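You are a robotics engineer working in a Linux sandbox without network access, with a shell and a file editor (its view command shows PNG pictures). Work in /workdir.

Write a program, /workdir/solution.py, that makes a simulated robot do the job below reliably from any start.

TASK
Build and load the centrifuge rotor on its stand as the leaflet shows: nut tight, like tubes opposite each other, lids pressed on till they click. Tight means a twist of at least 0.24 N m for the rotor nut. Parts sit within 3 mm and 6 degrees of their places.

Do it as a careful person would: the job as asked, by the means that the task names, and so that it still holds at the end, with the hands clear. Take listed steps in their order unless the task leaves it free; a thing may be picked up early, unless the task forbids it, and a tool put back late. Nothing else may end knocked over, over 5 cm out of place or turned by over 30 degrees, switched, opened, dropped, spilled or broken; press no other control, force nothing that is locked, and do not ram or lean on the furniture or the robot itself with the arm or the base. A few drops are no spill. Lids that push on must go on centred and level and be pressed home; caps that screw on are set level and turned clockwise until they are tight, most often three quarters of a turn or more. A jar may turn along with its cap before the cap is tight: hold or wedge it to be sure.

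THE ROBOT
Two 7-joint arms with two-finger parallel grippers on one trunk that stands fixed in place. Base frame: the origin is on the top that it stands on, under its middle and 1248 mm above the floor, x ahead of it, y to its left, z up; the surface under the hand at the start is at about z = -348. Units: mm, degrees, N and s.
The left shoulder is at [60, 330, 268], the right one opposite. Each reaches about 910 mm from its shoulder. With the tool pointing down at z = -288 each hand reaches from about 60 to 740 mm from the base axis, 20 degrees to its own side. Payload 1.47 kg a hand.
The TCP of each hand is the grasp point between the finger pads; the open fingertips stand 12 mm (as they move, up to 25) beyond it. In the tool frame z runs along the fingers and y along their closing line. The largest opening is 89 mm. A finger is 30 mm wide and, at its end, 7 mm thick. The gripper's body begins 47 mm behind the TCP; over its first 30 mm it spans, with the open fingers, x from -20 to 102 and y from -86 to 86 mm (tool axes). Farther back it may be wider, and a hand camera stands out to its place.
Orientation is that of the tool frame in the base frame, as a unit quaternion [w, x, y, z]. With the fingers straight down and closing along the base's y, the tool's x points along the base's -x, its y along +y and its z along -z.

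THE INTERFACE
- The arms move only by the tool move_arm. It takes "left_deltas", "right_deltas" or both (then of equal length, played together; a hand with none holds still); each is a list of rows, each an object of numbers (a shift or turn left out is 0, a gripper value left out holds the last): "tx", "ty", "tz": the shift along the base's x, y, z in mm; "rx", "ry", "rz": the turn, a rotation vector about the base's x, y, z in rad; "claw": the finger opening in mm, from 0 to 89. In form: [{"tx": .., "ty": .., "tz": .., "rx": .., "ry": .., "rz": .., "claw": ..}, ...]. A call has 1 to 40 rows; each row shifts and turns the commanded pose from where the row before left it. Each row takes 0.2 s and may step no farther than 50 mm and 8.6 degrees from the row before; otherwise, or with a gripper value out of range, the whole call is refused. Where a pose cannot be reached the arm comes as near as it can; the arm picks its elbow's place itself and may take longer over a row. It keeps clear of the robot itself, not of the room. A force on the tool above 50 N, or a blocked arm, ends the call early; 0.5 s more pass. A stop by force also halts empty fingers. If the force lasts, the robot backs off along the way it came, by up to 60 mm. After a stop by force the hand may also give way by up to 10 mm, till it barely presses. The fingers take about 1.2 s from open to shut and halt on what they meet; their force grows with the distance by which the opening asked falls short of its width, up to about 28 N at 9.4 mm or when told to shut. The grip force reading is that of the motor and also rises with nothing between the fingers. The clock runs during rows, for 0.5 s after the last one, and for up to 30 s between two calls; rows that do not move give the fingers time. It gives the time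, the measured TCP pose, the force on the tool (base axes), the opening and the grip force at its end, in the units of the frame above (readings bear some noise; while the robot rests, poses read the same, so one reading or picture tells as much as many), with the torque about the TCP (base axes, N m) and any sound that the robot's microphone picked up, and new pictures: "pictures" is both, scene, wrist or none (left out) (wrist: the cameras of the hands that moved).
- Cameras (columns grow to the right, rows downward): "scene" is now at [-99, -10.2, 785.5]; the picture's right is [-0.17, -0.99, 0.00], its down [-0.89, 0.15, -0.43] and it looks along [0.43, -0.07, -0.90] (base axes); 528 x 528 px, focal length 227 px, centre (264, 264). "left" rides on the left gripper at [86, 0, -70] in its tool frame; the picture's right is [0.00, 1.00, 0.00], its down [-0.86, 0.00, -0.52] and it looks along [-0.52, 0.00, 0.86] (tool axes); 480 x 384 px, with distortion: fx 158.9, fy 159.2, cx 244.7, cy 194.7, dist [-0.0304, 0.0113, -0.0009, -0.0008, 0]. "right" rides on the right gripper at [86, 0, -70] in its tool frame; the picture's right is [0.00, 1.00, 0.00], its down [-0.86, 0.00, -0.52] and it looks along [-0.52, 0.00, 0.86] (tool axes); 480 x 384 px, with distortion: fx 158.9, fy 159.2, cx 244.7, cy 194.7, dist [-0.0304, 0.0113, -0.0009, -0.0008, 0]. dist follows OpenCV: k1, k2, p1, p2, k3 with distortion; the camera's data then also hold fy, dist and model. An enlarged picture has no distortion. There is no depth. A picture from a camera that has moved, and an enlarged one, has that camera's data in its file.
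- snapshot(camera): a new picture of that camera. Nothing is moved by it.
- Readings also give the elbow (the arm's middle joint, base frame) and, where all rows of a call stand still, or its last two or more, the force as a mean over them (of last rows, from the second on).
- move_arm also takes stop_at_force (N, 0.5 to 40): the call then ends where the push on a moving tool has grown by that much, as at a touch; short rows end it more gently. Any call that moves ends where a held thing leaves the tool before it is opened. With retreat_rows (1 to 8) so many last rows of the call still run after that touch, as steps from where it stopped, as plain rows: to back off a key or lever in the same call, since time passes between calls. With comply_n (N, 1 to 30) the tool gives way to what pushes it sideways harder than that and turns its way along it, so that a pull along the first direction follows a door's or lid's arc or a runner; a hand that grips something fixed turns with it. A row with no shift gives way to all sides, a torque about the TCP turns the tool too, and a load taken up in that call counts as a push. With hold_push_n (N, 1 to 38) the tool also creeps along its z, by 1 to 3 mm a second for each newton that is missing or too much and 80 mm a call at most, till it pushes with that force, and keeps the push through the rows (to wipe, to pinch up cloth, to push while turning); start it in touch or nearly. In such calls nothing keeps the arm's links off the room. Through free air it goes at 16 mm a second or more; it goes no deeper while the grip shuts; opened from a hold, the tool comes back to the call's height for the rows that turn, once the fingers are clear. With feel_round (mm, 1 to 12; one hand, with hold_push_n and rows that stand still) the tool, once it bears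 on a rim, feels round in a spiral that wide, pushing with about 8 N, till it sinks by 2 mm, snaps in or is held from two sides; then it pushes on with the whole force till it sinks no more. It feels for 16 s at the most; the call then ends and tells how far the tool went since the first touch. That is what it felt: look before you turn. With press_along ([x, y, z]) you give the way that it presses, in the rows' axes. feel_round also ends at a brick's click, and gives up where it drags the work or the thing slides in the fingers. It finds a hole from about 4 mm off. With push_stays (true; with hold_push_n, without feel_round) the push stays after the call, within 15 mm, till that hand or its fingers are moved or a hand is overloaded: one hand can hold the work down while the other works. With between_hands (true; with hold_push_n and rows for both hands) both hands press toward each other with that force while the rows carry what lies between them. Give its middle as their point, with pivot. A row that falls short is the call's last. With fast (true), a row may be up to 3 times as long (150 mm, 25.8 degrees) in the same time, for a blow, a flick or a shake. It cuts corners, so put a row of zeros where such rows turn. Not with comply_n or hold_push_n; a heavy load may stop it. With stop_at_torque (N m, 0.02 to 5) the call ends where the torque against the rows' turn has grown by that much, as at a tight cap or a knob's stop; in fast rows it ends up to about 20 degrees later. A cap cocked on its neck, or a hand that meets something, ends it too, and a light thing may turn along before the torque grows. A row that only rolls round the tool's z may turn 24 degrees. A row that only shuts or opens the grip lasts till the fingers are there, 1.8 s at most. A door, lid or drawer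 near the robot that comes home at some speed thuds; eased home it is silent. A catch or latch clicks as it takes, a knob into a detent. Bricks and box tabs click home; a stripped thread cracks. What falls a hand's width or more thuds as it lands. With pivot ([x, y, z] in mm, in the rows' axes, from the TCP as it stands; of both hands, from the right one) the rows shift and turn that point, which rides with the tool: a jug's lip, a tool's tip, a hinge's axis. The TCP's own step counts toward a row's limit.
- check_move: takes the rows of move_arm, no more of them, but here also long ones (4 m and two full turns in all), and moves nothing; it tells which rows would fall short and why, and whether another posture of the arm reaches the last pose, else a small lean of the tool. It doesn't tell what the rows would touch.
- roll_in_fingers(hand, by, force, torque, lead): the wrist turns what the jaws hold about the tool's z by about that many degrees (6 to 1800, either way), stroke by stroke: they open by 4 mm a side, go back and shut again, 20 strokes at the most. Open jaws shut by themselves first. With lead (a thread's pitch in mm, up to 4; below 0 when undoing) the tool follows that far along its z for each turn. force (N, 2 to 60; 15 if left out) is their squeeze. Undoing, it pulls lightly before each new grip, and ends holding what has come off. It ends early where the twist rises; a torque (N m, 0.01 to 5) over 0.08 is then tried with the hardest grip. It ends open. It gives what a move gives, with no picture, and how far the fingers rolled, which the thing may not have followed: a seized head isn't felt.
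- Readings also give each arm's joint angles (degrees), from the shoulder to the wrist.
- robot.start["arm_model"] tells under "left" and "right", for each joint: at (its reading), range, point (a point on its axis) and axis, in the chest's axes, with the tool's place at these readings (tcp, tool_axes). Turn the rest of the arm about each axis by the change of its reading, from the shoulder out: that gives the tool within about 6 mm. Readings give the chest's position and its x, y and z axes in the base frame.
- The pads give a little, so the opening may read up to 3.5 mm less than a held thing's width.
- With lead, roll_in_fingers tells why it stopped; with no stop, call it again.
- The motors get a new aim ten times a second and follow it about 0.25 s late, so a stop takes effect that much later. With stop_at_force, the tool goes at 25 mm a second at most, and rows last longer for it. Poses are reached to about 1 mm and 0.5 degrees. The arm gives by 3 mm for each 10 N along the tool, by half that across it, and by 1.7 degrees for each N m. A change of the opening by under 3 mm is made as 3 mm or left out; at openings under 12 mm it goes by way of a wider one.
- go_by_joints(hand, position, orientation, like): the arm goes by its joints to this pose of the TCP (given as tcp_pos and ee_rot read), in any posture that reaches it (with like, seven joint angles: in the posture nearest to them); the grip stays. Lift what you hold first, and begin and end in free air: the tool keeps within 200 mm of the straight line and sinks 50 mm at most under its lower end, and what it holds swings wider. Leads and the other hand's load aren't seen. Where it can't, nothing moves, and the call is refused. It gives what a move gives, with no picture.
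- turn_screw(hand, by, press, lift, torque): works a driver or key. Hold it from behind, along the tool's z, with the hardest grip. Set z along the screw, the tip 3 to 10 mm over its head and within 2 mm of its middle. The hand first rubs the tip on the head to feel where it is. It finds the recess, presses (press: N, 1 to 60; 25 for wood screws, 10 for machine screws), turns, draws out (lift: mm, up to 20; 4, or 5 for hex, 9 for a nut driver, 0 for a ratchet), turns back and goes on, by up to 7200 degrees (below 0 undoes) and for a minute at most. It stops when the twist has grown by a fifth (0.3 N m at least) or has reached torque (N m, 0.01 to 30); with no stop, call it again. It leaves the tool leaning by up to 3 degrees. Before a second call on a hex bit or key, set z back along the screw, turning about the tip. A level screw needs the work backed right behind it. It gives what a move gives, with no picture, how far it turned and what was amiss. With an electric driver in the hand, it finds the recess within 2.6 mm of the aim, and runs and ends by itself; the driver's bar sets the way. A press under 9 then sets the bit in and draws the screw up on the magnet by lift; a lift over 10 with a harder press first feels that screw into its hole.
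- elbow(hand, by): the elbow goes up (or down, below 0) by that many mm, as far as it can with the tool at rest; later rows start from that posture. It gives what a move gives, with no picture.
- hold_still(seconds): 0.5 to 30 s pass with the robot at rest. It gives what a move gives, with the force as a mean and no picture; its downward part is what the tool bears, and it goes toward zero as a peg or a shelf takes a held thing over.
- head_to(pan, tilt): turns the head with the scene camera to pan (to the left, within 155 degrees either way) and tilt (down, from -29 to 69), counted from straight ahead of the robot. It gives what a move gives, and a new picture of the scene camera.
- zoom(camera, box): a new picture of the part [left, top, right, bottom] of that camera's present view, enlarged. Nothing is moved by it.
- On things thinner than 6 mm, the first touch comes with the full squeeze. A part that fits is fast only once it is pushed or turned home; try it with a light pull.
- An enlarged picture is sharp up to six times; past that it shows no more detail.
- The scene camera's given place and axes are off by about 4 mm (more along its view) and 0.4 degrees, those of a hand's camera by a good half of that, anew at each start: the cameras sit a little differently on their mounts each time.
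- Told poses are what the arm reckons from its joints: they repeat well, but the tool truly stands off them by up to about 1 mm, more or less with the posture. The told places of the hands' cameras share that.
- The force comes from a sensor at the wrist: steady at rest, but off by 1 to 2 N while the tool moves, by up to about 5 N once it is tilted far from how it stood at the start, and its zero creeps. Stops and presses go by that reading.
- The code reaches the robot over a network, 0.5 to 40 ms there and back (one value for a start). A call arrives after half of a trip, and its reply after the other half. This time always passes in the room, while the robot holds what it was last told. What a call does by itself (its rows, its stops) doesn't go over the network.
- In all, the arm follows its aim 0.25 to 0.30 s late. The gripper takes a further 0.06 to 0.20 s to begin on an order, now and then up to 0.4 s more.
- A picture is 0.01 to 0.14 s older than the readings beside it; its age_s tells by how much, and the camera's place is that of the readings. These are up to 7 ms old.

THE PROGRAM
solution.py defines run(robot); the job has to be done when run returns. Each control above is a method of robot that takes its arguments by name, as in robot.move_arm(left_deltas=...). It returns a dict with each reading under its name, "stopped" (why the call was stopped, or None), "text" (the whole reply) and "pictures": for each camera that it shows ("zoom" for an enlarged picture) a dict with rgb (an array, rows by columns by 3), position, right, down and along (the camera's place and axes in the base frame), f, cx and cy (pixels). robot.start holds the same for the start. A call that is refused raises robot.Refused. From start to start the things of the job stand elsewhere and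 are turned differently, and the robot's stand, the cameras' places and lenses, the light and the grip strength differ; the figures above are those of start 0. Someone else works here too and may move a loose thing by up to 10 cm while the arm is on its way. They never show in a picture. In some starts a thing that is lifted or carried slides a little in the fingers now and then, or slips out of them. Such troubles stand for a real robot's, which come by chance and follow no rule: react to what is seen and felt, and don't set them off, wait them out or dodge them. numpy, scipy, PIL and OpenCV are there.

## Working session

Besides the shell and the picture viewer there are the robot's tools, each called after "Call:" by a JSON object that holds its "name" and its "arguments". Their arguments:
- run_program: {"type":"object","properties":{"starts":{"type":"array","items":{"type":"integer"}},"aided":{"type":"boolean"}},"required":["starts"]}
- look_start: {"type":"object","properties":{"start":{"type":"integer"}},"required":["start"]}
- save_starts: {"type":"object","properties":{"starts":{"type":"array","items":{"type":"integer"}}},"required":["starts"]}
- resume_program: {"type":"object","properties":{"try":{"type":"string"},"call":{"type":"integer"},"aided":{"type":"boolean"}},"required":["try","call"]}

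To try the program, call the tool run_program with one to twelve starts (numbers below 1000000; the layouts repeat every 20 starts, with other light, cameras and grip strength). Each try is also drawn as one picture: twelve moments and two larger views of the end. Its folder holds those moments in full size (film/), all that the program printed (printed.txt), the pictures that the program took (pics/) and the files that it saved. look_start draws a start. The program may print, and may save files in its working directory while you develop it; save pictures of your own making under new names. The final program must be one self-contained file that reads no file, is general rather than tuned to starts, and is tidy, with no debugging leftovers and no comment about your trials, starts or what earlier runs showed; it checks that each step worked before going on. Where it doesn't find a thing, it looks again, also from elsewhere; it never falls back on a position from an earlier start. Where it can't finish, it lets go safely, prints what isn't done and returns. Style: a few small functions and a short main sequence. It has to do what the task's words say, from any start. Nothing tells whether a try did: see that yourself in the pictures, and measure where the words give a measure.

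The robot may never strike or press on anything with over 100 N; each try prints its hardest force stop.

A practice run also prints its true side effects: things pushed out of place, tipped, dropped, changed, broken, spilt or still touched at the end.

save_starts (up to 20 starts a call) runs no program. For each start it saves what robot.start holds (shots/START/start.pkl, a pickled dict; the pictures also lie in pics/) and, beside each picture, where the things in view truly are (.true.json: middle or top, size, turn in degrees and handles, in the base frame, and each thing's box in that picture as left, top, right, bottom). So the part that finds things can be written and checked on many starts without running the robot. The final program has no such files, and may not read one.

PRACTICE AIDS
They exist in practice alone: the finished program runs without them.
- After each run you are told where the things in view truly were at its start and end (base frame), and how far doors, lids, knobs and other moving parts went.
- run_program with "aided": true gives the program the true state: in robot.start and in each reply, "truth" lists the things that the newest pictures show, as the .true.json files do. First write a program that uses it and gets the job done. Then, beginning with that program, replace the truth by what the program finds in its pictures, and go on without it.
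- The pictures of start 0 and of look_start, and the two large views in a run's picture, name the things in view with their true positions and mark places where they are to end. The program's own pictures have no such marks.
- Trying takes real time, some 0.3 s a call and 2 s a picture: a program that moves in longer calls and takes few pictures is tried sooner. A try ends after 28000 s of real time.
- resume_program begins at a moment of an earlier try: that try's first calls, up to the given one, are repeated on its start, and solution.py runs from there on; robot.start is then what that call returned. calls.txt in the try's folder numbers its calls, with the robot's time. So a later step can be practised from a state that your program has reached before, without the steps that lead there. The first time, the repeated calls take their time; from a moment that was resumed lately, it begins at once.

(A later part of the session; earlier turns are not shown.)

```bash
cd /workdir && cat src/d_arm.py
```

```text
# ---------------------------------------------------------------- the arms

OPEN = 89
CLEAR_HEIGHT = 138
TRAVEL_HEIGHT = 310
TIGHT = 5
HARDEST_PUSH = 39
SIDEWAYS_GIVE = 0.15
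JOINT_WEIGHTS = np.array([1, 1, 1, 1, 0.7, 1, 0.4])


def finger_reach(opening):
    """How far the fingertips stand beyond the TCP; the fingers swing on links."""
    return np.sqrt(57 ** 2 - (opening / 2 - 7) ** 2) - 32


def hand_spheres(tools, opening):
    """Centres and radii of spheres that cover the hand, for one or more tool poses; the fingertips' are smallest."""
    tip, pad = finger_reach(opening), opening / 2
    half = [(x, pad + 3.5, tip - 4.5, 4.5) for x in (-11, 0, 11)]
    half += [(x, pad + 7, tip - z, 9) for x in (-7, 7) for z in (17, 29, 41)]
    half += [(0, pad + 22, tip - 56, 13), (0, pad + 34, tip - 70, 13), (0, 20, -100, 35)]
    half += [(x, y, -62, 15) for x in (-16, 16) for y in (12, 38)]
    middle = [(90, 0, -82, 22), (55, 0, -105, 14), (-40, 0, -92, 22), (-40, 0, -114, 22)]
    wrist = [(0, 0, -z, 42) for z in (150, 190, 230, 265)]
    spheres = np.array(half + [(x, -y, z, r) for x, y, z, r in half] + middle + wrist)
    return spheres[:, :3] @ np.swapaxes(tools[..., :3, :3], -1, -2) + tools[..., None, :3, 3], spheres[:, 3]


@dataclass
class Room:
    """The bench, the shelf beside it and the robot's own columns."""
    bench: float
    edge: float
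    free_side: int
    shelf_top: float
    columns: list

    @property
    def outward(self):
        return 90 - 90 * self.free_side

    def depth(self, pose):
        """How far in front of the shelf's edge a pose is."""
        return self.free_side * (pose[..., 0, 3] - self.edge)

    def roomy(self, pose):
        """The place (x, y) nearest to a pose that is well away from the shelf and the columns."""
        place = pose[:2, 3] + (self.free_side * max(180 - self.depth(pose), 0), 0)
        for *centre, radius, _ in self.columns:
            place += unit(place - centre) * max(radius + 145 - np.linalg.norm(place - centre), 0)
        return place

    def gaps(self, centres, radii, posts=()):
        """Clearance of sphere sets from the shelf and from upright posts (x, y, radius, top).

        The first 100 mm under the shelf count as free, but only just.
        """
        def from_corner(beside, above):
            return np.hypot(beside.clip(0), above.clip(0)) + np.maximum(beside, above).clip(max=0)
        x, y, z = np.moveaxis(centres, -1, 0)
        depth = self.free_side * (x - self.edge)
        under = np.minimum(self.shelf_top - 40 - z, radii + TIGHT * (1 + (depth - radii) / 100))
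        found = [np.maximum(from_corner(depth, z - self.shelf_top), under)]
        found += [from_corner(np.hypot(x - px, y - py) - r, z - top) for px, py, r, top in posts]
        return (np.array(found) - radii).min(-1)


class Chain:
    """Kinematics of one arm, for many postures (rows of joint angles in radians) at once."""

    def __init__(self, start, side):
        model = start["arm_model"][side]
        chest = frame(np.array(start["chest axes"]).T, start["chest position"])
        self.zero, self.limits = np.radians(model["at"]), np.radians(model["range"]).T
        self.points = apply(chest, model["point"])
        self.axes = unit(np.array(model["axis"]) @ chest[:3, :3].T)
        self.tool = chest @ frame(np.array(model["tool_axes"]).T, model["tcp"])

    def forward(self, joints):
        """Tool poses, and a point and a direction for each joint's axis."""
        pose = np.tile(np.eye(4), (len(joints), 1, 1))
        points, axes = [], []
        for point, axis, change in zip(self.points, self.axes, (joints - self.zero).T):
            points.append(pose[:, :3, :3] @ point + pose[:, :3, 3])
            axes.append(pose[:, :3, :3] @ axis)
            cross, change = np.cross(np.eye(3), axis), change[:, None, None]
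            pose[:, :3, :3] @= np.eye(3) + np.sin(change) * cross + (1 - np.cos(change)) * (cross @ cross)
            pose[:, :3, 3] = points[-1] - pose[:, :3, :3] @ point
        return pose @ self.tool, np.stack(points, 1), np.stack(axes, 1)

    def solve(self, poses, joints):
        """Postures near `joints` for the poses, and which of them reach."""
        joints = np.array(joints, float)
        poses = np.broadcast_to(poses, (len(joints), 4, 4))
        todo = np.arange(len(joints))
        for _ in range(30):
            tool, points, axes = self.forward(joints[todo])
            off = Rotation.from_matrix(poses[todo, :3, :3] @ tool[:, :3, :3].transpose(0, 2, 1))
            miss = np.hstack([poses[todo, :3, 3] - tool[:, :3, 3], 300 * off.as_rotvec()])
            rates = np.concatenate([np.cross(axes, tool[:, None, :3, 3] - points), 300 * axes], 2)
            square = rates.transpose(0, 2, 1) @ rates + 100 * np.eye(6)
            step = (rates @ np.linalg.solve(square, miss[..., None]))[..., 0]
            step /= np.maximum(1, np.abs(step).max(1, keepdims=True) / 0.4)
            joints[todo] = np.clip(joints[todo] + step, self.limits[0] + 0.1, self.limits[1] - 0.1)
            todo = todo[np.abs(miss).max(1) > 1]
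            if not len(todo):
                break
        return joints, ~np.isin(np.arange(len(joints)), todo)

    def seeds(self, pose):
        """Elbow-up postures toward the pose, with the forearm rolled by various amounts."""
        first, last = self.axes[0, 2], self.forward(np.zeros((1, 7)))[2][0, 6, 2]
        way = pose[:2, 3] - self.points[0, :2]
        heading = np.arctan2(way[1], way[0])
        roll = np.radians([0, 80, -80, 155, -155])
        seeds = np.tile(np.radians([0., 35, 0, 125, 0, 20, 0]), (len(roll), 1))
        seeds[:, 0], seeds[:, 4] = heading * np.sign(first), roll
        yaw = np.arctan2(pose[1, 0], pose[0, 0])
        seeds[:, 6] = (np.sign(last) * (yaw - heading) - roll + np.pi) % (2 * np.pi) - np.pi
        return seeds

    def forearm_spheres(self, joints):
        _, points, axes = self.forward(joints)
        wrist, across = points[:, 5], axes[:, 5]
        back = axes[:, 4] * np.sign(((points[:, 3] - wrist) * axes[:, 4]).sum(1))[:, None]
        return np.stack([wrist + a * across + b * back for a, b in FOREARM[:, :2]], 1), FOREARM[:, 2]

    def strain(self, joints):
        """How awkward postures are: near the joints' ends, stretched out or far from the arm's plane."""
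        room = np.minimum(joints - self.limits[0], self.limits[1] - joints)
        stretched = (np.radians(50) - joints[:, 3]).clip(0)
        return (60 * (0.35 - room).clip(0) ** 2).sum(1) + 60 * stretched ** 2 + joints[:, 2::2] ** 2 @ [1, 0.25, 0.1]


FOREARM = np.array([(-30, 0, 50), (30, 0, 50), (-25, 60, 48), (25, 60, 48), (0, 130, 55), (0, 200, 55)], float)


class Arm:
    def __init__(self, robot, side):
        self.robot, self.side, self.chain = robot, side, Chain(robot.start, side)
        self.sign = 1 if side == "left" else -1
        self.room = self.stand = self.held = self.source = None
        self.clicked = False
        self.note(robot.start)
        picture = robot.start["pictures"][side]
        self.mount = inverse(self.pose) @ camera_pose(picture)
        self.lens, self.size = (picture["f"], picture["cx"], picture["cy"]), picture["rgb"].shape[1::-1]
        self.correction = np.eye(4)

    def note(self, reply):
        """Takes in the readings of a reply."""
        w, x, y, z = reply[self.side + "_ee_rot"]
        self.pose = frame(Rotation.from_quat([x, y, z, w]).as_matrix(), reply[self.side + "_tcp_pos"])
        self.joints = np.radians(reply[self.side + "_joint angles"])
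        self.opening, self.force = reply[self.side + "_width"], np.array(reply[self.side + "_ft_force"])
        self.clicked |= "snap" in reply.get("text", "")
        if self.held and ("left the tool" in reply["text"] or self.opening < self.held.shape.width / 2):
            name, self.held = self.held.shape.name, None
            raise Setback(f"the {name} slipped out of the fingers")
        return reply

    def rows(self, rows, **options):
        return self.note(self.robot.move_arm(**{self.side + "_deltas": rows}, **options))

    def move(self, pose, step=35, **options):
        """Goes straight to the pose. Returns why it stopped short, or None."""
        way = pose[:3, 3] - self.pose[:3, 3]
        spin = Rotation.from_matrix(pose[:3, :3] @ self.pose[:3, :3].T).as_rotvec()
        count = int(max(np.linalg.norm(way) / step, np.linalg.norm(spin) / 0.12)) + 1
        row = dict(zip(("tx", "ty", "tz", "rx", "ry", "rz"), (np.r_[way, spin] / count).tolist()))
        for done in range(0, count, 40):
            if stopped := self.rows([row] * min(40, count - done), **options)["stopped"]:
                return stopped

    def glide(self, pose, **options):
        """Goes straight to the pose through what should be free air."""
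        for _ in range(2):
            stopped = self.move(pose, **options)
            if stopped:
                raise Setback(f"the {self.side} hand was stopped: {stopped}")
            if np.linalg.norm(self.pose[:3, 3] - pose[:3, 3]) < 3:
                return
        raise Setback(f"the {self.side} hand doesn't reach {pose[:3, 3].round()}")

    def lower(self, pose, force=6):
        """Goes gently toward the pose till something bears. Returns how far above the pose that is."""
        self.move(pose, step=5, stop_at_force=force)
        return self.pose[2, 3] - pose[2, 3]

    def press_till_click(self):
        """Pushes down harder and harder, steering against the arm's sideways give, and then eases off."""
        start = aim = self.pose[:3, 3]
        while not self.clicked and self.force[2] < HARDEST_PUSH and aim[2] > start[2] - 60:
            row = [*(start[:2] - self.pose[:2, 3] + SIDEWAYS_GIVE * self.force[:2]), -2]
            aim = aim + row
            if self.move(shift(*row) @ self.pose):
                return
        self.move(shift(*(self.pose[:3, 3] - aim)) @ self.pose)

    def claw(self, opening):
        self.rows([{"claw": float(min(opening, OPEN))}, {}])

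    def look(self, point, radius):
        """An enlarged picture of what lies within `radius` of the point."""
        box = zoom_box(self.pose @ self.mount, self.lens, self.size, point, radius)
        view = View(self.robot.zoom(camera=self.side, box=box)["pictures"]["zoom"], self.correction)
        view.blockers = [(self.pose, finger_solids(self.opening))]
        return view

    def clearance(self, joints, posts=()):
        """Room between the hand or forearm and the shelf, the other arm or the posts, for each posture."""
        posts = [*self.room.columns, (60, -330 * self.sign, 115, 480), *posts]
        return np.minimum(self.room.gaps(*hand_spheres(self.chain.forward(joints)[0], OPEN), posts).min(0),
                          self.room.gaps(*self.chain.forearm_spheres(joints), posts).min(0) - 8)

    def postures(self, poses, posts=()):
        """For each pose, several postures and their costs. On the bench, a wrist bent backward is hard to get into."""
        seeds = np.array([[self.joints, *self.chain.seeds(pose)] for pose in poses])
        joints, reached = self.chain.solve(np.repeat(poses, seeds.shape[1], 0), seeds.reshape(-1, 7))
        gap = self.clearance(joints, posts)
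        cost = self.chain.strain(joints) + ((30 - gap).clip(0) / 8) ** 2 + 25 * (gap < TIGHT + 0.5)
        cost += 0.1 * ((joints - self.joints) ** 2).sum(1)
        cost += 30 * (self.room.free_side < 0) * (joints[:, 5] < 0)
        return joints.reshape(seeds.shape), np.where(reached & (gap > 0), cost, np.inf).reshape(seeds.shape[:2])

    def reach_costs(self, poses, posts=()):
        return self.postures(poses.reshape(-1, 4, 4), posts)[1].min(1).reshape(poses.shape[:-2])

    def effort(self, starts, ends):
        """Costs of joint moves, which must keep the tool high, about upright and clear of the shelf."""
        joints = (starts + np.linspace(0, 1, 16)[:, None, None] * (ends - starts)).reshape(-1, 7)
        tools, gaps = self.chain.forward(joints)[0].reshape(16, -1, 4, 4), self.clearance(joints).reshape(16, -1)
        upright = tools[..., 2, 2] < (tools[[0, -1], :, 2, 2].max(0) + 0.1).clip(-0.75)
        high = tools[..., 2, 3] > self.room.bench + TRAVEL_HEIGHT - 18
        risk = np.where(upright & high, ((35 - gaps).clip(0) / 10) ** 2, np.inf)
        risk[:, gaps.min(0) < np.minimum(gaps[0], gaps[-1]).clip(max=15) - 2] = np.inf
        return (0.2 + np.abs((ends - starts) * JOINT_WEIGHTS).max(1)) * (1 + risk.mean(0))

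    def route(self, goal):
        """Postures that lead to the posture `goal`, if need be by way of the free air over the bench."""
        stops = np.array([self.joints, goal])
        if self.effort(stops[:1], stops[1:])[0] > 1.3 * (0.2 + np.abs((goal - self.joints) * JOINT_WEIGHTS).max()):
            random = np.random.default_rng(0)
            mixes = self.joints + random.uniform(0, 1, (36, 7)) * (goal - self.joints)
            poses = np.array([at(pointing_down(bearing(pose[:3, 1]) + 90), pose[:3, 3]) for pose in self.chain.forward(mixes)[0]])
            poses[:, 0, 3] += self.room.free_side * (random.uniform(120, 320, 36) - self.room.depth(poses)).clip(0)
            poses[:, 2, 3] = self.room.bench + TRAVEL_HEIGHT + random.uniform(0, 110, 36)
            stops = np.vstack([stops, self.chain.solve(poses, mixes)[0]])
        costs = np.zeros((len(stops), len(stops)))
        i, j = np.triu_indices(len(stops), 1)
        costs[i, j] = self.effort(stops[i], stops[j])
        totals, following = dijkstra(costs, directed=False, indices=1, return_predecessors=True)
        found, here = [], 0
        while here != 1 and np.isfinite(totals[0]):
            start, end = stops[here], stops[here := following[here]]
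            found += list(np.linspace(start, end, int(np.abs((end - start) * JOINT_WEIGHTS).max() / 0.6) + 2)[1:])
        return found

    def ascent(self, pose, joints):
        """Postures from a pose out from under the shelf, up above the loose parts and on into free room."""
        (x, y, z), room = pose[:3, 3], self.room
        hanging = z - (pose @ self.held.pose)[2, 3] if self.held else 0
        clear = max(z, room.bench + CLEAR_HEIGHT + max(hanging, 25))
        top = *room.roomy(pose), max(z, room.bench + TRAVEL_HEIGHT)
        out, found = x + room.free_side * max(30 - room.depth(pose), 0), [joints]
        for start, end in pairwise(np.array([(x, y, z), (out, y, z), (out, y, clear), top])):
            for place in np.linspace(start, end, int(np.linalg.norm(end - start) / 80 + 0.95) + 1)[1:]:
                found.append(self.chain.solve(at(pose, place), found[-1:])[0][0])
        return found

    def follow(self, postures, splits=2):
        """Goes through the postures by the joints; where a leg is refused, in shorter legs and at last straight."""
        for joints in postures:
            pose = self.chain.forward(joints[None])[0][0]
            x, y, z, w = Rotation.from_matrix(pose[:3, :3]).as_quat().tolist()
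            try:
                reply = self.robot.go_by_joints(hand=self.side, position=pose[:3, 3].tolist(),
                                                orientation=[w, x, y, z], like=np.degrees(joints).tolist())
            except self.robot.Refused:
                if splits:
                    self.follow([(self.joints + joints) / 2, joints], splits - 1)
                elif self.move(pose) or np.linalg.norm(self.pose[:3, 3] - pose[:3, 3]) > 8:
                    raise
                continue
            if self.note(reply)["stopped"]:
                raise Setback(f"the {self.side} arm was stopped on its way: {reply['stopped']}")

    def travel(self, pose, lift=0, posts=()):
        """Goes over everything to `lift` above the pose, in a posture that can go on down to it."""
        end = shift(z=lift) @ pose
        (options,), (costs,) = self.postures([pose], posts)
        for goal in options[np.argsort(costs)][:np.isfinite(costs).sum()]:
            try:
                self.follow(self.ascent(self.pose, self.joints)[1:])
                descent = self.ascent(end, self.chain.solve(end, [goal])[0][0])[::-1]
                route = self.route(descent[0])
                if route:
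                    self.follow(route + descent[1:])
                    return self.glide(end)
            except self.robot.Refused:
                continue
        raise Setback(f"the {self.side} arm finds no way to {pose[:3, 3].round()}")

    def easiest(self, poses, dislike=0):
        return poses[np.argmin(self.reach_costs(np.array(poses)) + dislike)]

    def inspect(self, point, radius, distance, turns, lean=0, beside=(0, 0)):
        """A picture of the point from that far, with the camera at one of the `turns` from the open side."""
        poses = [pointing_down(self.room.outward + yaw, lean) for yaw in turns]
        poses = [at(pose, point - apply(pose @ self.mount, (*beside, distance))) for pose in poses]
        self.travel(self.easiest(poses, 0.2 * np.arange(len(poses))))
        if self.opening < OPEN - 5:
            self.claw(OPEN)
        return self.look(point, radius)

    def release(self, shape):
        """Lets go and draws the fingers back along themselves till they are clear of the part."""
        self.held = None
        self.claw(shape.width + 14)
        self.glide(self.pose @ shift(z=-45), step=15)

    def park(self):
        """Waits high up at its own side of the bench; swung back if the robot stands on the bench itself."""
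        room = self.room
        x, y, height = (room.edge + 250, 500, 380) if room.free_side > 0 else (-130, 850, 340)
        place = x, y * self.sign, room.bench + height
        if np.linalg.norm(self.pose[:3, 3] - place) > 20:
            self.travel(self.easiest([at(pointing_down(yaw), place) for yaw in range(0, 360, 45)]))
```

```bash
cd /workdir && cat src/e_bench.py
```

```text
# ---------------------------------------------------------------- finding things

SHELF_RISE = 348
LEAFLET = [block((-100, depth), (-225, 225), (0, top)) for depth, top in ((127, 10), (87, 70), (47, 130))]
STAND_VIEWS = ((0, 0, 190), (-85, 0, 210), (85, 0, 210), (40, -18, 200), (-40, 18, 230))


def stand_guesses(view, levels):
    guesses = [spot for level in levels for spot in view.spots(STAND, level)]
    return sorted(guesses, key=lambda spot: -spot.rating)


def find_stand(robot):
    """The stand as the head camera sees it, and the picture in which it was found."""
    pan, tilt = robot.start["head pan, tilt"]
    for aside in (0, 25, -25):
        reply = robot.head_to(pan=pan + aside, tilt=tilt) if aside else robot.start
        picture = reply["pictures"]["scene"]
        scene, tried = View(picture), []
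        for guess in stand_guesses(scene, range(-500, 150, 50)):
            pixel = scene.project(guess.middle())
            if len(tried) < 6 and all(np.linalg.norm(pixel - other) > 20 for other in tried):
                tried.append(pixel)
                box = zoom_box(scene.pose, (scene.f, *scene.centre), scene.size, guess.middle(), 190)
                view = View(robot.zoom(camera="scene", box=box)["pictures"]["zoom"])
                for closer in stand_guesses(view, range(-500, 150, 25))[:3]:
                    pivot = at(view.pose, closer.pose[:3, 3])
                    pose = view.fit(STAND, closer.pose, (10, 10, 90, 0, 0, 0), pivot)
                    stand = view.rated(STAND, view.fit(STAND, pose, (3, 3, 25, 0, 0, 0), pivot))
                    if stand.rating > 0.4:
                        return stand.pose, scene
    raise Defeat("the stand is not to be seen")


def find_room(scene, stand):
    """Finds the shelf's edge: the step from shade to light on the way from the stand to the shelf."""
    x, y, bench = stand[:3, 3]
    free_side = 1 if bench < -SHELF_RISE / 2 else -1
    xs, ys = x - free_side * np.arange(100, 480, 2), y + np.arange(-300, 300, 4)
    strip = np.dstack([*np.meshgrid(xs, ys), np.full((len(ys), len(xs)), bench + SHELF_RISE)])
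    light = np.log(sample(scene.tone, scene.project(strip)).mean(2) + 12)
    edge = xs[1 + (light[:, 2:] - light[:, :-2]).clip(-0.06, 0.06).mean(0).argmax()]
    columns = [(60, 330, 55, 330), (60, -330, 55, 330), (0, 0, 45, 900)]
    return Room(bench, edge, free_side, bench + SHELF_RISE + 3, columns)


def refind(arm, shape, pose):
    """Looks from well above for a big part that may have been moved a little."""
    view = arm.inspect(pose[:3, 3] + 50 * Z, 200, 330, (0, 45, -45, 90, -90, 180))
    spots = [spot for spot in view.spots(shape, pose[2, 3]) if apart(spot.pose, pose) < 150]
    seen = [view.settle(shape, view.fit(shape, spot.pose, (15, 15, 25, 0, 0, 0)) if shape is STAND else spot.pose)
            for spot in spots]
    if not any(part.rating > LIKELY for part in seen):
        raise Setback(f"the {shape.name} is not where it was")
    return aligned(max(seen, key=lambda part: part.rating).pose, pose, shape.symmetry)


def calibrate(arm, stand):
    """Finds the stand as this arm reckons, and how the hand camera really sits, from several sides."""
    stand, views = refind(arm, STAND, stand), []
    for yaw, lean, distance in STAND_VIEWS:
        with suppress(Setback):
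            views.append(arm.inspect(stand[:3, 3] + 80 * Z, 65, distance, yaw + np.array([0, 20, -20, 180]), lean))
    places = [view.fit(STAND, stand, (9, 9, 9, 0, 0, 0)) for view in views]
    yaw = max(range(-45, 45, 3), key=lambda a: sum(v.support(STAND, p @ turn(Z, a))[0] for v, p in zip(views, places)))
    matches = []
    for view, place in zip(views, places):
        pose = view.fit(STAND, place @ turn(Z, yaw), (3, 3, 3, 0.4, 0.4, 3))
        points, pixels, normals = view.edges(STAND, pose)
        offsets, trust = view.offsets(pixels, normals)
        if view.support(STAND, pose)[0] > LIKELY:
            matches.append((view, apply(inverse(pose), points), pixels + offsets[:, None] * normals, normals, trust))
    if len(matches) < 3:
        raise Setback(f"the {arm.side} hand camera doesn't see the stand well")

    def solution(values):
        return twist(values[:6]), shift(*values[6:9]) @ stand @ turn(Z, yaw + values[9])

    def misfit(values):
        correction, pose = solution(values)
        errors = [values / (3, 3, 3, 0.3, 0.3, 0.3, 9, 9, 9, 5)]
        for view, points, pixels, normals, trust in matches:
            view.pose = view.told @ correction
            errors.append(trust * ((view.project(apply(pose, points)) - pixels) * normals).sum(1))
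        return np.concatenate(errors)

    rough = least_squares(misfit, np.zeros(10), loss="soft_l1").x
    arm.correction, arm.stand = solution(least_squares(misfit, rough, loss="cauchy").x)


class Workplace:
    """The two arms and what they have seen on the bench."""

    def __init__(self, robot):
        self.arms = [Arm(robot, side) for side in ("left", "right")]
        self.loose, self.built, self.rack, self.tried, self.sites = [], [], [], [], []
        self.stand, self.scene = find_stand(robot)
        self.room, self.active = find_room(self.scene, self.stand), self.arms[0]
        for arm in self.arms:
            arm.room = self.room

    def take_bearings(self):
        """Calibrates the arms till both agree on where the stand is."""
        for _ in range(6):
            unsure = [arm for arm in self.arms if arm.stand is None or apart(arm.stand, self.stand) > 6]
            if not unsure:
                return
            with suppress(Setback):
                calibrate(self.use(unsure[0]), self.stand)
                self.stand = unsure[0].stand
                vars(self.room).update(vars(find_room(self.scene, self.stand)))
        raise Defeat("the hand cameras don't see the stand well")

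    def refind_rotor(self, arm):
        marker = self.built[0] if self.built else Step(STAND)
        pose = arm.stand @ marker.seat
        moved = at(seen := refind(arm, marker.shape, pose), [*seen[:2, 3], pose[2, 3]]) @ inverse(pose)
        for owner in (self, *self.arms):
            owner.stand = moved @ owner.stand

    def use(self, arm):
        for other in self.arms:
            if other is not arm:
                other.park()
        self.active = arm
        return arm

    def missing(self, shape):
        """How many parts of the shape are not on the rotor yet."""
        return KIT[shape] - sum(step.shape is shape for step in self.built)

    def known(self, *shapes):
        """The likeliest loose parts of the shapes."""
        ranked = sorted(self.loose, key=lambda part: -part.rating)
        return [part for shape in shapes for part in [p for p in ranked if p.shape is shape][:self.missing(shape)]]

    def near(self, part, reach=30):
        return [other for other in self.loose if np.linalg.norm(other.middle() - part.middle()) < reach]

    def forget(self, parts):
        self.loose = [part for part in self.loose if part not in parts]

    def standing_spots(self, view, shape, tilt=0):
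        spots = view.spots(shape, self.room.bench + RACK_FLOOR * (shape is SLIM_TUBE), tilt)
        return [spot for spot in spots if apart(spot.pose, self.stand) > 95 and self.room.depth(spot.pose) > -60]

    def weed(self, view):
        view.blockers += self.rotor_blockers()
        self.forget([part for part in self.loose if view.refutes(part, self.loose)])

    def observe(self, view):
        """Brings the list of loose parts up to date with a picture."""
        self.weed(view)
        spots = [spot for shape in KIT if self.missing(shape) for spot in self.standing_spots(view, shape)]
        kept = [part for part in self.loose if part.tilt()]
        for part in sorted((view.settle(spot.shape, spot.pose) for spot in spots), key=lambda part: -part.rating):
            bar = SURE if part.shape is BUCKET else LIKELY
            if part.rating > bar and not any(view.covers(other, part) for other in kept):
                kept.append(part)
                if all(rival.rating < part.rating for rival in self.near(part)):
                    self.forget(self.near(part))
                    self.loose.append(part)
        tubes = [part.pose[:2, 3] for part in self.known(SLIM_TUBE) if not part.tilt()]
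        if len(tubes) == 2:
            along_rack = tubes[0] + np.linspace(-0.6, 1.6, 12)[:, None] * (tubes[1] - tubes[0])
            self.rack = [(x, y, 28, self.room.bench + 60) for x, y in along_rack]

    def site(self, depth, side):
        """The point on the bench that lies that far from the shelf's edge and to the left of the stand."""
        return np.array([self.room.edge + self.room.free_side * depth, self.stand[1, 3] + side, self.room.bench])

    def scan(self, site):
        """A wide picture of the bench round a point, taken with the nearer hand."""
        arm = self.use(self.arms[int(site[1] < self.stand[1, 3])])
        return arm.inspect(site + 50 * Z, 230, 350, arm.sign * np.array([0, 45, -45, 90, -90, 180]), 15, (0, -75))

    def survey(self):
        for sign, depth, side in product((-1, 1), (460, 230), (170, 440)):
            with suppress(Setback):
                self.observe(self.scan(self.site(depth, sign * side)))
        self.sites = [self.stand[:3, 3], *(part.pose[:3, 3] for part in self.known(*KIT))]

    def screen(self, view):
        """Leaves out of a picture what is hidden by the rotor and the known parts."""
        view.blockers += [*self.rotor_blockers(), *((part.pose, part.shape.bulk) for part in self.known(*KIT))]

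    def explained(self, view, part):
        return any(view.covers(other, part) for other in self.known(*KIT))

    def suspects(self, view, shape):
        """What may be a part of the shape that isn't known yet, standing or fallen, likeliest first."""
        self.weed(view)
        self.screen(view)
        view.blockers.append((at(turn(Z, self.room.outward), self.site(0, 0)), LEAFLET))
        spots = self.standing_spots(view, shape)
        if shape is not YOKE:
            spots += self.standing_spots(view, shape, 180) + view.lying_spots(shape, self.room.bench)
        spots = [spot for spot in spots if not self.explained(view, spot)]
        for spot in spots:
            spot.rating = max(view.settle(shape, end, 16).rating for end in spot.ends())
        return sorted((spot for spot in spots if spot.rating > 0.4 * LIKELY), key=lambda spot: -spot.rating)

    def examine(self, suspect):
        """Looks at a suspect from both ends, and notes how it rests if it is really there."""
        arm, shape, views, trials = self.active, suspect.shape, [], []
        for end in (0, 180):
            turns = bearing(suspect.pose[:3, 2]) + end - self.room.outward + np.array([0, 20, -20, 45, -45, 90, -90])
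            with suppress(Setback):
                views.append(arm.inspect(suspect.middle(), shape.height / 2 + 50, 300, turns, -10))
                self.screen(views[-1])
        for view, end, (rise, trust) in product(views, suspect.ends(), ((0, 1), (15, 0.8))):
            pose = view.settle(shape, end, 20, rise).pose
            fits = [fit for other in views if not self.explained(other, fit := other.settle(shape, pose, 3))]
            if sum(fit.rating for fit in fits) > LIKELY * len(views):
                best = likeliest(fits)
                trials.append(Part(shape, best.pose, best.rating, trust * sum(fit.evidence for fit in fits)))
        if trials:
            self.forget(self.near(likeliest(trials)))
            self.loose.append(likeliest(trials))

    def search(self, shape):
        """Looks farther and farther round the hand's place till no part of the shape is unaccounted for."""
        here, examined = np.array([*self.active.pose[:2, 3], self.room.bench]), []
        sites = [self.site(*where) for where in product((130, 300, 470), (-540, -330, -120, 120, 330, 540))]
        for site in [here, *sorted(sites, key=lambda site: np.linalg.norm(site - here))]:
            if len(self.known(shape)) == self.missing(shape):
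                break
            with suppress(Setback):
                suspects = self.suspects(self.scan(site), shape)
                for suspect in [s for s in suspects if all(np.linalg.norm(s.pose - o.pose) > 12 for o in examined)][:2]:
                    if len(self.known(shape)) < self.missing(shape):
                        examined.append(suspect)
                        self.examine(suspect)
        if not self.known(shape):
            raise Defeat(f"no {shape.name} is to be seen")

    def rotor_blockers(self, but=None):
        return [(self.stand @ step.seat, step.shape.solids) for step in self.built if step is not but]

    def furnishings(self):
        """Posts where the rack and the leaning leaflet may be."""
        return self.rack + [(*self.site(slab[3] - 22, side)[:2], 22, self.room.bench + slab[5] + 40)
                            for slab in LEAFLET for side in range(-240, 241, 30)]

    def obstacles(self, but=()):
        """Posts that cover the rotor and the loose parts, but for some."""
        parts = [Part(STAND, self.stand), *(Part(step.shape, self.stand @ step.seat) for step in self.built)]
        return [post for part in parts + self.known(*KIT) if part not in but for post in part.posts()]

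    def free_spots(self, near):
        """Roomy places on the bench, between those where parts stood, and how much each is disliked."""
        spots = np.array([0.43 * (a + b) + 0.14 * self.sites[0] for a, b in combinations(self.sites, 2)])
        spots[:, 2] = self.room.bench
        room = self.room.gaps(spots[:, None], 0, self.obstacles() + self.furnishings() + self.room.columns).min(0)
        dislike = ((120 - room).clip(0) / 20) ** 2 + np.linalg.norm(spots - near[:3, 3], axis=1) / 150
        best = np.argsort(dislike)[:16]
        return spots[best], dislike[best]
```

```bash
cd /workdir && cat src/f_job.py
```

```text
# ---------------------------------------------------------------- picking up and putting down

LOOK_HEIGHT = 180


def grips(shape):
    """Tool poses in an upright part's frame, by yaw and lean, and how much each is disliked."""
    yaws, leans = np.arange(0, 360, 90 if shape is YOKE else 15), np.array([0, 10, -10, 20, -20, 30, -30, 40, -40, 52])
    heights = shape.hold + finger_reach(shape.width) * np.cos(np.radians(leans)) + 15 * np.sin(np.radians(abs(leans)))
    poses = [[at(pointing_down(yaw, lean), height * Z) for lean, height in zip(leans, heights)] for yaw in yaws]
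    trunnions_hidden = (shape is BUCKET) * 3 * np.cos(np.radians(yaws[:, None])) ** 2
    return np.array(poses), abs(leans) / 3 + trunnions_hidden


def best_rest(shape, grip):
    """How a part is put down from a grip: upright if it can, else on its side. Rated 0 if neither leaves the hand room."""
    on_side = shape.resting(90) @ turn(Z, 180 - bearing(-grip[:3, 2]))
    for rest, level in ((shape.resting(0), 90 * (shape is SLIM_TUBE)), (on_side, 0)):
        centres, radii = hand_spheres(rest @ grip, shape.width)
        if (rest @ grip)[2, 2] < -0.2 and (centres[:, 2] - radii - 8 * (radii > 10)).min() > level:
            return Part(shape, rest, 1)
    return Part(shape, on_side)


def fallen_grips(part, bench):
    """Tool poses on a fallen part, in its frame; those are disliked that can't bring it nearer to upright."""
    shape, lying, reach = part.shape, part.tilt() == 90, finger_reach(part.shape.width)
    yaws = bearing(part.pose[:3, 2]) + np.arange(0, 360, 180 if lying else 30)
    heights = [height for height in (shape.waist, shape.height / 2, shape.height / 5) if lying or height < 45]
    poses, dislike = [], []
    for height, yaw, lean in product(heights, yaws, (-35, -25, -15, 0, 15, 30)):
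        tool = at(pointing_down(yaw, lean), apply(part.pose, height * Z)) @ shift(z=11 - reach)
        tip = apply(tool, [(-15, 0, reach), (15, 0, reach)])[:, 2].min()
        poses.append(inverse(part.pose) @ shift(z=max(bench + 2.5 - tip, 0)) @ tool)
        rest = best_rest(shape, poses[-1])
        dislike.append(20 + 25 * (rest.tilt() == part.tilt()) + 6 * (height != shape.waist) if rest.rating else np.inf)
    return np.array(poses), np.array(dislike)


def hand_gaps(place, tools, opening, posts):
    near = [post for post in posts if np.linalg.norm(post[:2] - tools.reshape(-1, 4, 4)[0, :2, 3]) < 330]
    return place.room.gaps(*hand_spheres(tools, opening), near)[1:].min(0, initial=50)


def seat_costs(arm, step, poses):
    """For each of the upright grips, how hard the seat is to reach with it."""
    costs, period = arm.reach_costs(arm.stand @ step.seat @ poses), int(len(poses) * step.shape.symmetry / 360) or 1
    return np.min([np.roll(costs, by, 0) for by in range(0, len(poses), period)], 0).clip(max=80)


def choose_grip(place, part, step, ignore=()):
    """The cost, arm and grip (tool pose in the part's frame) that suit both the part's place and its seat."""
    poses, dislike = fallen_grips(part, place.room.bench) if part.tilt() else grips(part.shape)
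    tools, opening = part.pose @ poses, part.shape.width + 16
    gaps = hand_gaps(place, tools, opening, place.obstacles(but=(part, *ignore)))
    loose_gaps = hand_gaps(place, tools, opening, place.furnishings())
    dislike = dislike + ((14 - gaps).clip(0) / 2) ** 2 + ((10 - loose_gaps).clip(0, 25) / 4) ** 2
    choices = []
    for arm in place.arms:
        cost = np.where(gaps > 1, dislike, np.inf) + arm.reach_costs(tools)
        if place.room.depth(part.pose) < 40:
            cost += arm.reach_costs(shift(z=place.room.bench + LOOK_HEIGHT - tools[..., 2, 3].min()) @ tools)
        if step and not part.tilt():
            cost += seat_costs(arm, step, poses)
        for tool in (tool for user, tool in place.tried if user is arm):
            cost += 12 * np.exp(-(((tools - tool) / (0.3, 0.3, 0.3, 20)) ** 2).sum((-1, -2)))
            cost += 4 * (apart(tool, tools.reshape(-1, 4, 4)[0]) < 25)
        best = np.unravel_index(cost.argmin(), cost.shape)
        choices.append((cost[best], arm, poses[best]))
    return min(choices, key=lambda choice: choice[0])


def approach(place, arm, part, grip):
    """Brings the open hand over the part, looking twice on the way, and returns the part as last seen."""
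    shape, tool = part.shape, part.pose @ grip
    rise = max(post[3] for post in part.posts()) + 40 - tool[2, 3]
    arm.travel(tool, max(place.room.bench + LOOK_HEIGHT - tool[2, 3], rise))
    place.observe(arm.look(part.middle(), 170))
    if not place.near(part, 8):
        raise Setback(f"the {shape.name} is not where it was")
    arm.glide(shift(z=rise) @ tool, stop_at_force=8)
    view = arm.look(part.middle(), max(shape.radius + 45, 0.7 * shape.height * bool(part.tilt())))
    view.blockers += place.rotor_blockers() + [(shift(x, y, top), [cylinder(r, -60, 0)]) for x, y, r, top in place.rack]
    seen, *flipped = (view.settle(shape, end) for end in part.ends())
    seen = likeliest([seen, *(other for other in flipped if other.evidence > 1.3 * seen.evidence)])
    place.forget(place.near(part))
    if seen.rating < (0.6 if part.tilt() else 1) * LIKELY:
        raise Setback(f"the {shape.name} is not where it was")
    place.loose.append(seen)
    tool = aligned(seen.pose, part.pose, 0 if part.tilt() else shape.symmetry) @ grip
    if max(angle(tool[:3, i], (part.pose @ grip)[:3, i]) for i in (1, 2)) > 8:
        raise Setback(f"the {shape.name} is turned")
    arm.glide(shift(z=rise - 12) @ tool, stop_at_force=8)
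    if arm.lower(tool) > 4:
        raise Setback(f"something is in the way of the fingers at the {shape.name}")
    return seen


def make_room(place, part, step, cost):
    """Moves the part's nearest neighbour to a free spot if its neighbours make the grip much harder."""
    neighbours = [other for other in place.near(part, 150)
                  if other in place.known(*KIT) and other is not part and other.shape is not SLIM_TUBE]
    if cost > 25 and neighbours and choose_grip(place, part, step, neighbours)[0] < cost - 25:
        set_down(place, fetch(place, [min(neighbours, key=lambda other: np.linalg.norm(other.middle() - part.middle()))]))
        raise Setback(f"there was no room round the {part.shape.name}")


def fetch(place, parts, step=None):
    """Picks up the handiest of the parts, for the step or just to move it, and returns the arm that holds it."""
    cost, arm, grip, part = min(((*choose_grip(place, part, step), part) for part in parts), key=lambda choice: choice[0])
    shape = part.shape
    if step:
        make_room(place, part, step, cost)
    if not np.isfinite(cost):
        place.forget([part])
        raise Setback(f"the {shape.name} is out of reach")
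    place.tried.append((arm, part.pose @ grip))
    place.use(arm).claw(shape.width + 16)
    arm.source = approach(place, arm, part, grip)
    place.forget([arm.source])
    arm.claw(0)
    if not -4.5 - 5 * bool(part.tilt()) < arm.opening - shape.width < 4.5:
        arm.release(shape)
        raise Setback(f"the fingers missed the {shape.name}")
    held = inverse(arm.pose) @ arm.source.pose
    arm.held = Part(shape, shift(y=-held[1, 3]) @ held)
    arm.glide(shift(z=70) @ arm.pose, step=10)
    return arm


def look_at_held(arm):
    """Measures how the part sits between the fingers, where it may have slid."""
    shape, pose = arm.held.shape, arm.pose @ arm.held.pose
    view = arm.look(apply(pose, 0.65 * shape.height * Z), max(shape.radius + 22, 0.7 * shape.height))
    pinch = apply(inverse(pose), apply(arm.pose, 12 * Z))[2]
    pivot = frame(np.column_stack([np.cross(arm.pose[:3, 1], pose[:3, 2]), arm.pose[:3, 1], pose[:3, 2]]),
                  apply(pose, pinch * Z))
    spin = 4 * bool(shape.symmetry)
    fits = [view.fit(shape, pose, (2.5, 2.5, 2, 0.3, 0.7, spin), pivot)]
    fits += [view.fit(shape, pivot @ turn(Y, swing) @ inverse(pivot) @ pose, (6, 2, 12, askew, 12, spin), pivot)
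             for swing, askew in ((0, 0.3), (20, 2), (-20, 2))]
    shares = np.array([view.support(shape, fit)[0] for fit in fits]) / (1, 1.07, 1.3, 1.3)
    if shares.max() > LIKELY:
        arm.held = Part(shape, inverse(arm.pose) @ fits[shares.argmax()], shares.max())


def put_down(place, arm, pose, posts=()):
    """Stands or lays the held part at the pose and lets go."""
    shape = arm.held.shape
    arm.travel(pose @ inverse(arm.held.pose), CLEAR_HEIGHT, posts)
    look_at_held(arm)
    tool = pose @ inverse(arm.held.pose)
    arm.glide(shift(z=CLEAR_HEIGHT) @ tool)
    if arm.lower(shift(z=-5) @ tool) > 13:
        raise Setback(f"something is in the way of the {shape.name}")
    place.loose.append(Part(shape, pose, 1))
    arm.release(shape)


def set_down(place, arm):
    """Puts the held part on a free spot of the bench: upright, or else lying so that it can be stood up next."""
    shape, grip, posts = arm.held.shape, inverse(arm.held.pose), place.obstacles() + place.furnishings()
    rest, (spots, dislike) = best_rest(shape, grip), place.free_spots(arm.pose)
    poses = np.array([[shift(*spot) @ turn(Z, yaw) @ rest.pose for yaw in range(0, 360, 30)] for spot in spots])
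    costs = dislike[:, None] + arm.reach_costs(poses @ grip, posts)
    if rest.tilt():
        righting = [at(pointing_down(bearing(pose[:3, 2]), -30), apply(pose, shape.waist * Z) + 15 * Z)
                    for pose in poses.reshape(-1, 4, 4)]
        costs += arm.reach_costs(np.reshape(righting, poses.shape), posts).clip(max=100)
    put_down(place, arm, poses.reshape(-1, 4, 4)[costs.argmin()], posts)


def empty_hand(place, arm):
    """Puts the held part on a free spot or back where it was; failing that, lowers it till it bears and lets go."""
    if arm.held and arm.held.shape not in (YOKE, SLIM_TUBE):
        with suppress(Setback):
            set_down(place, arm)
    if arm.held:
        with suppress(Setback):
            put_down(place, arm, arm.source.pose)
    if arm.held:
        arm.lower(at(arm.pose, [*arm.pose[:2, 3], place.room.bench]))
        arm.release(arm.held.shape)


# ---------------------------------------------------------------- the job

HOVER = 178
ATTEMPTS = 14
NUT_TORQUE = 0.35
NUT_PITCH = 1.25


@dataclass(eq=False)
class Step:
    """A part to be put on an earlier one (or the stand), at `offset` in that one's frame.

    `proud` is how far above its place it comes to rest before it is screwed or pressed home.
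    `put` is where it has been put, in the stand's frame.
    """
    shape: Shape
    base: "Step" = None
    offset: np.ndarray = None
    proud: float = 0
    put: np.ndarray = None

    @property
    def seat(self):
        if self.put is not None:
            return self.put
        return self.base.seat @ self.offset if self.base else np.eye(4)


def leaflet():
    stand = Step(STAND)
    yoke, nut = Step(YOKE, stand, shift(z=84)), Step(NUT, stand, shift(z=112), proud=7.5)
    buckets = [Step(BUCKET, yoke, turn(Z, 90 * i) @ shift(71.5, 0, -54)) for i in (0, 2, 1, 3)]
    adapters = [Step(shape, bucket, shift(z=4))
                for shape, bucket in zip(2 * [SLIM_ADAPTER] + 2 * [WIDE_ADAPTER], buckets)]
    tubes = [Step(shape, adapter, shift(z=5)) for shape, adapter in zip(2 * [SLIM_TUBE] + 2 * [WIDE_TUBE], adapters)]
    lids = [Step(LID, bucket, shift(z=82), proud=3) for bucket in buckets]
    return [yoke, nut, *buckets, *adapters, *tubes, *lids]


def measure(place, arm, step, spread):
    """A part of the rotor as the hand camera sees it from where the hand is."""
    shape, pose = step.shape, arm.stand @ step.seat
    view = arm.look(apply(pose, 0.8 * shape.height * Z), shape.radius + 30)
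    view.blockers += place.rotor_blockers(but=step)
    if arm.held:
        view.blockers.append((arm.pose @ arm.held.pose, arm.held.shape.bulk))
    pose = view.fit(shape, pose, (*spread, 0, 0, 2 * bool(shape.symmetry)))
    return Part(shape, pose, view.support(shape, pose)[0])


def hover(place, arm, step):
    """Carries the part to above its seat and returns its goal as the hand camera sees it."""
    seat, shape = arm.stand @ step.seat, step.shape
    tools = np.array([seat @ turn(Z, yaw) @ inverse(arm.held.pose) for yaw in range(0, 360, shape.symmetry or 15)])
    others = [post for post in place.obstacles() if np.linalg.norm(post[:2] - seat[:2, 3]) > 60]
    backed = np.array([shift(*(35 * np.cross(tool[:3, 1], Z))) @ tool for tool in tools])
    cramped = ((12 - hand_gaps(place, tools, arm.opening, others)).clip(0) / 2) ** 2
    arm.travel(arm.easiest(backed, cramped + arm.reach_costs(tools)), HOVER - step.seat[2, 3])
    look_at_held(arm)
    base = measure(place, arm, step.base, (5, 5, 0.7))
    if base.rating < LIKELY:
        empty_hand(place, arm)
        place.refind_rotor(arm)
        raise Setback(f"the {base.shape.name} is not where it was")
    return aligned(base.pose @ step.offset, arm.pose @ arm.held.pose, shape.symmetry)


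def lower_into_seat(arm, step, goal):
    """Lowers the part till it bears and tells whether it has come to its resting place."""
    tool, entry = goal @ inverse(arm.held.pose), step.base.shape.height - step.offset[2, 3]
    arm.glide(shift(z=HOVER - step.seat[2, 3]) @ tool)
    for height in (entry + 12, entry + 4, step.proud - 6):
        if arm.lower(shift(z=height) @ tool, force=8) > 2:
            break
    height = arm.pose[2, 3] - tool[2, 3]
    if step.shape is BUCKET and 2 < height < 7:
        arm.lower(shift(z=-6) @ tool, force=16)
    elif step.shape is not SLIM_TUBE and step.proud + 3 < height < entry + 2:
        arm.rows([{}] * 10, hold_push_n=10, feel_round=3, press_along=[0, 0, -1])
    return arm.pose[2, 3] - tool[2, 3] < step.proud + 3


def insert(place, arm, step):
    """Puts the held part in its seat, pushing a lid on, and lets go."""
    for _ in range(3):
        goal = hover(place, arm, step)
        step.put = inverse(arm.stand) @ goal
        for hand in place.arms:
            hand.clicked = False
        if lower_into_seat(arm, step, goal):
            if step.shape is LID:
                arm.press_till_click()
            return arm.release(step.shape)
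        step.put = None
    raise Setback(f"the {step.shape.name} doesn't go in")


def deliver(place, step):
    """Brings a part to the step's seat, or a fallen one nearer to being upright."""
    place.search(step.shape)
    arm = fetch(place, place.known(step.shape), step)
    if arm.source.tilt() and (step.shape is not SLIM_TUBE or best_rest(SLIM_TUBE, inverse(arm.held.pose)).tilt()):
        set_down(place, arm)
    else:
        insert(place, arm, step)


def check_seat(place, step, proud):
    """Makes sure that the part sits in its seat, at most `proud` too high, and notes just where."""
    arm, shape, seat = place.active, step.shape, place.active.stand @ step.seat
    arm.claw(OPEN)
    for turns in ((), (0, 45, -45, 180), (90, -90, 135, -135)):
        if turns:
            arm.inspect(apply(seat, shape.height * Z), 100, 230, turns)
        seen = measure(place, arm, step, (4, 4, 6 + proud))
        if seen.rating > SURE and seen.pose[2, 3] - seat[2, 3] < proud + 2.5:
            step.put = inverse(arm.stand) @ at(seen.pose, [*seen.pose[:2, 3], seat[2, 3]])
            return
    step.put = None
    if seen.rating > SURE:
        place.loose.append(seen)
    raise Setback(f"the {shape.name} doesn't sit in its place")


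def reach_for(place, step):
    """Brings an open hand, pointing straight down, round the part that rests on its seat. Returns the arm."""
    shape, choices = step.shape, []
    for arm in place.arms:
        spot = apply(arm.stand @ step.seat, (step.proud + shape.hold + finger_reach(shape.width + 12)) * Z)
        tools = np.array([at(pointing_down(yaw), spot) for yaw in range(0, 360, 30)])
        costs = arm.reach_costs(tools) + 20 * (arm is not place.active)
        choices.append((costs.min(), arm, tools[costs.argmin()]))
    _, arm, tool = min(choices, key=lambda choice: choice[0])
    place.use(arm).travel(tool, 40)
    arm.claw(shape.width + 12)
    if arm.lower(tool) > 4:
        raise Setback(f"something is in the way of the fingers at the {shape.name}")
    return arm


def tighten(place, step):
    arm = reach_for(place, step)
    for _ in range(5):
        reply = arm.note(arm.robot.roll_in_fingers(hand=arm.side, by=1080, torque=NUT_TORQUE, lead=NUT_PITCH))
        if "rose to the torque asked for" in reply["text"]:
            return arm.release(NUT)
    raise Setback("the nut doesn't come tight")


def press_home(place, step):
    """Takes a fresh grip on a lid that hasn't clicked and pushes again; failing that, it counts as a loose part."""
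    arm = reach_for(place, step)
    arm.claw(0)
    arm.press_till_click()
    arm.release(LID)
    if not arm.clicked:
        place.loose.append(Part(LID, arm.stand @ step.seat @ shift(z=step.proud), 1))
        step.put = None
        raise Setback("the lid doesn't click")


def secure(place, step):
    """Checks the part that was put in its seat, and screws or presses it home."""
    if step.shape is not LID or not place.active.clicked:
        check_seat(place, step, step.proud)
    if step.shape is LID and not place.active.clicked:
        press_home(place, step)
    if step.shape is NUT:
        tighten(place, step)
        check_seat(place, step, 0)
    place.built.append(step)


def complete(place, step):
    for _ in range(ATTEMPTS):
        try:
            if step.put is None:
                empty_hand(place, place.active)
                deliver(place, step)
            if step.put is not None:
                return secure(place, step)
        except Setback as setback:
            print(f"Trying again: {setback}.")
            step.put = None if place.active.held else step.put
    raise Defeat(f"the {step.shape.name} could not be put in its place")


def run(robot):
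    steps, place = leaflet(), None
    try:
        place = Workplace(robot)
        place.take_bearings()
        place.survey()
        for step in steps:
            complete(place, step)
    except (Defeat, Setback, robot.Refused) as trouble:
        left = [step.shape.name for step in steps if not place or step not in place.built]
        print(f"Not finished: {trouble}. Still to be put on the rotor: {', '.join(left)}.")
    for arm in place.arms if place else ():
        with suppress(Setback, robot.Refused):
            empty_hand(place, arm)
            arm.park()
```

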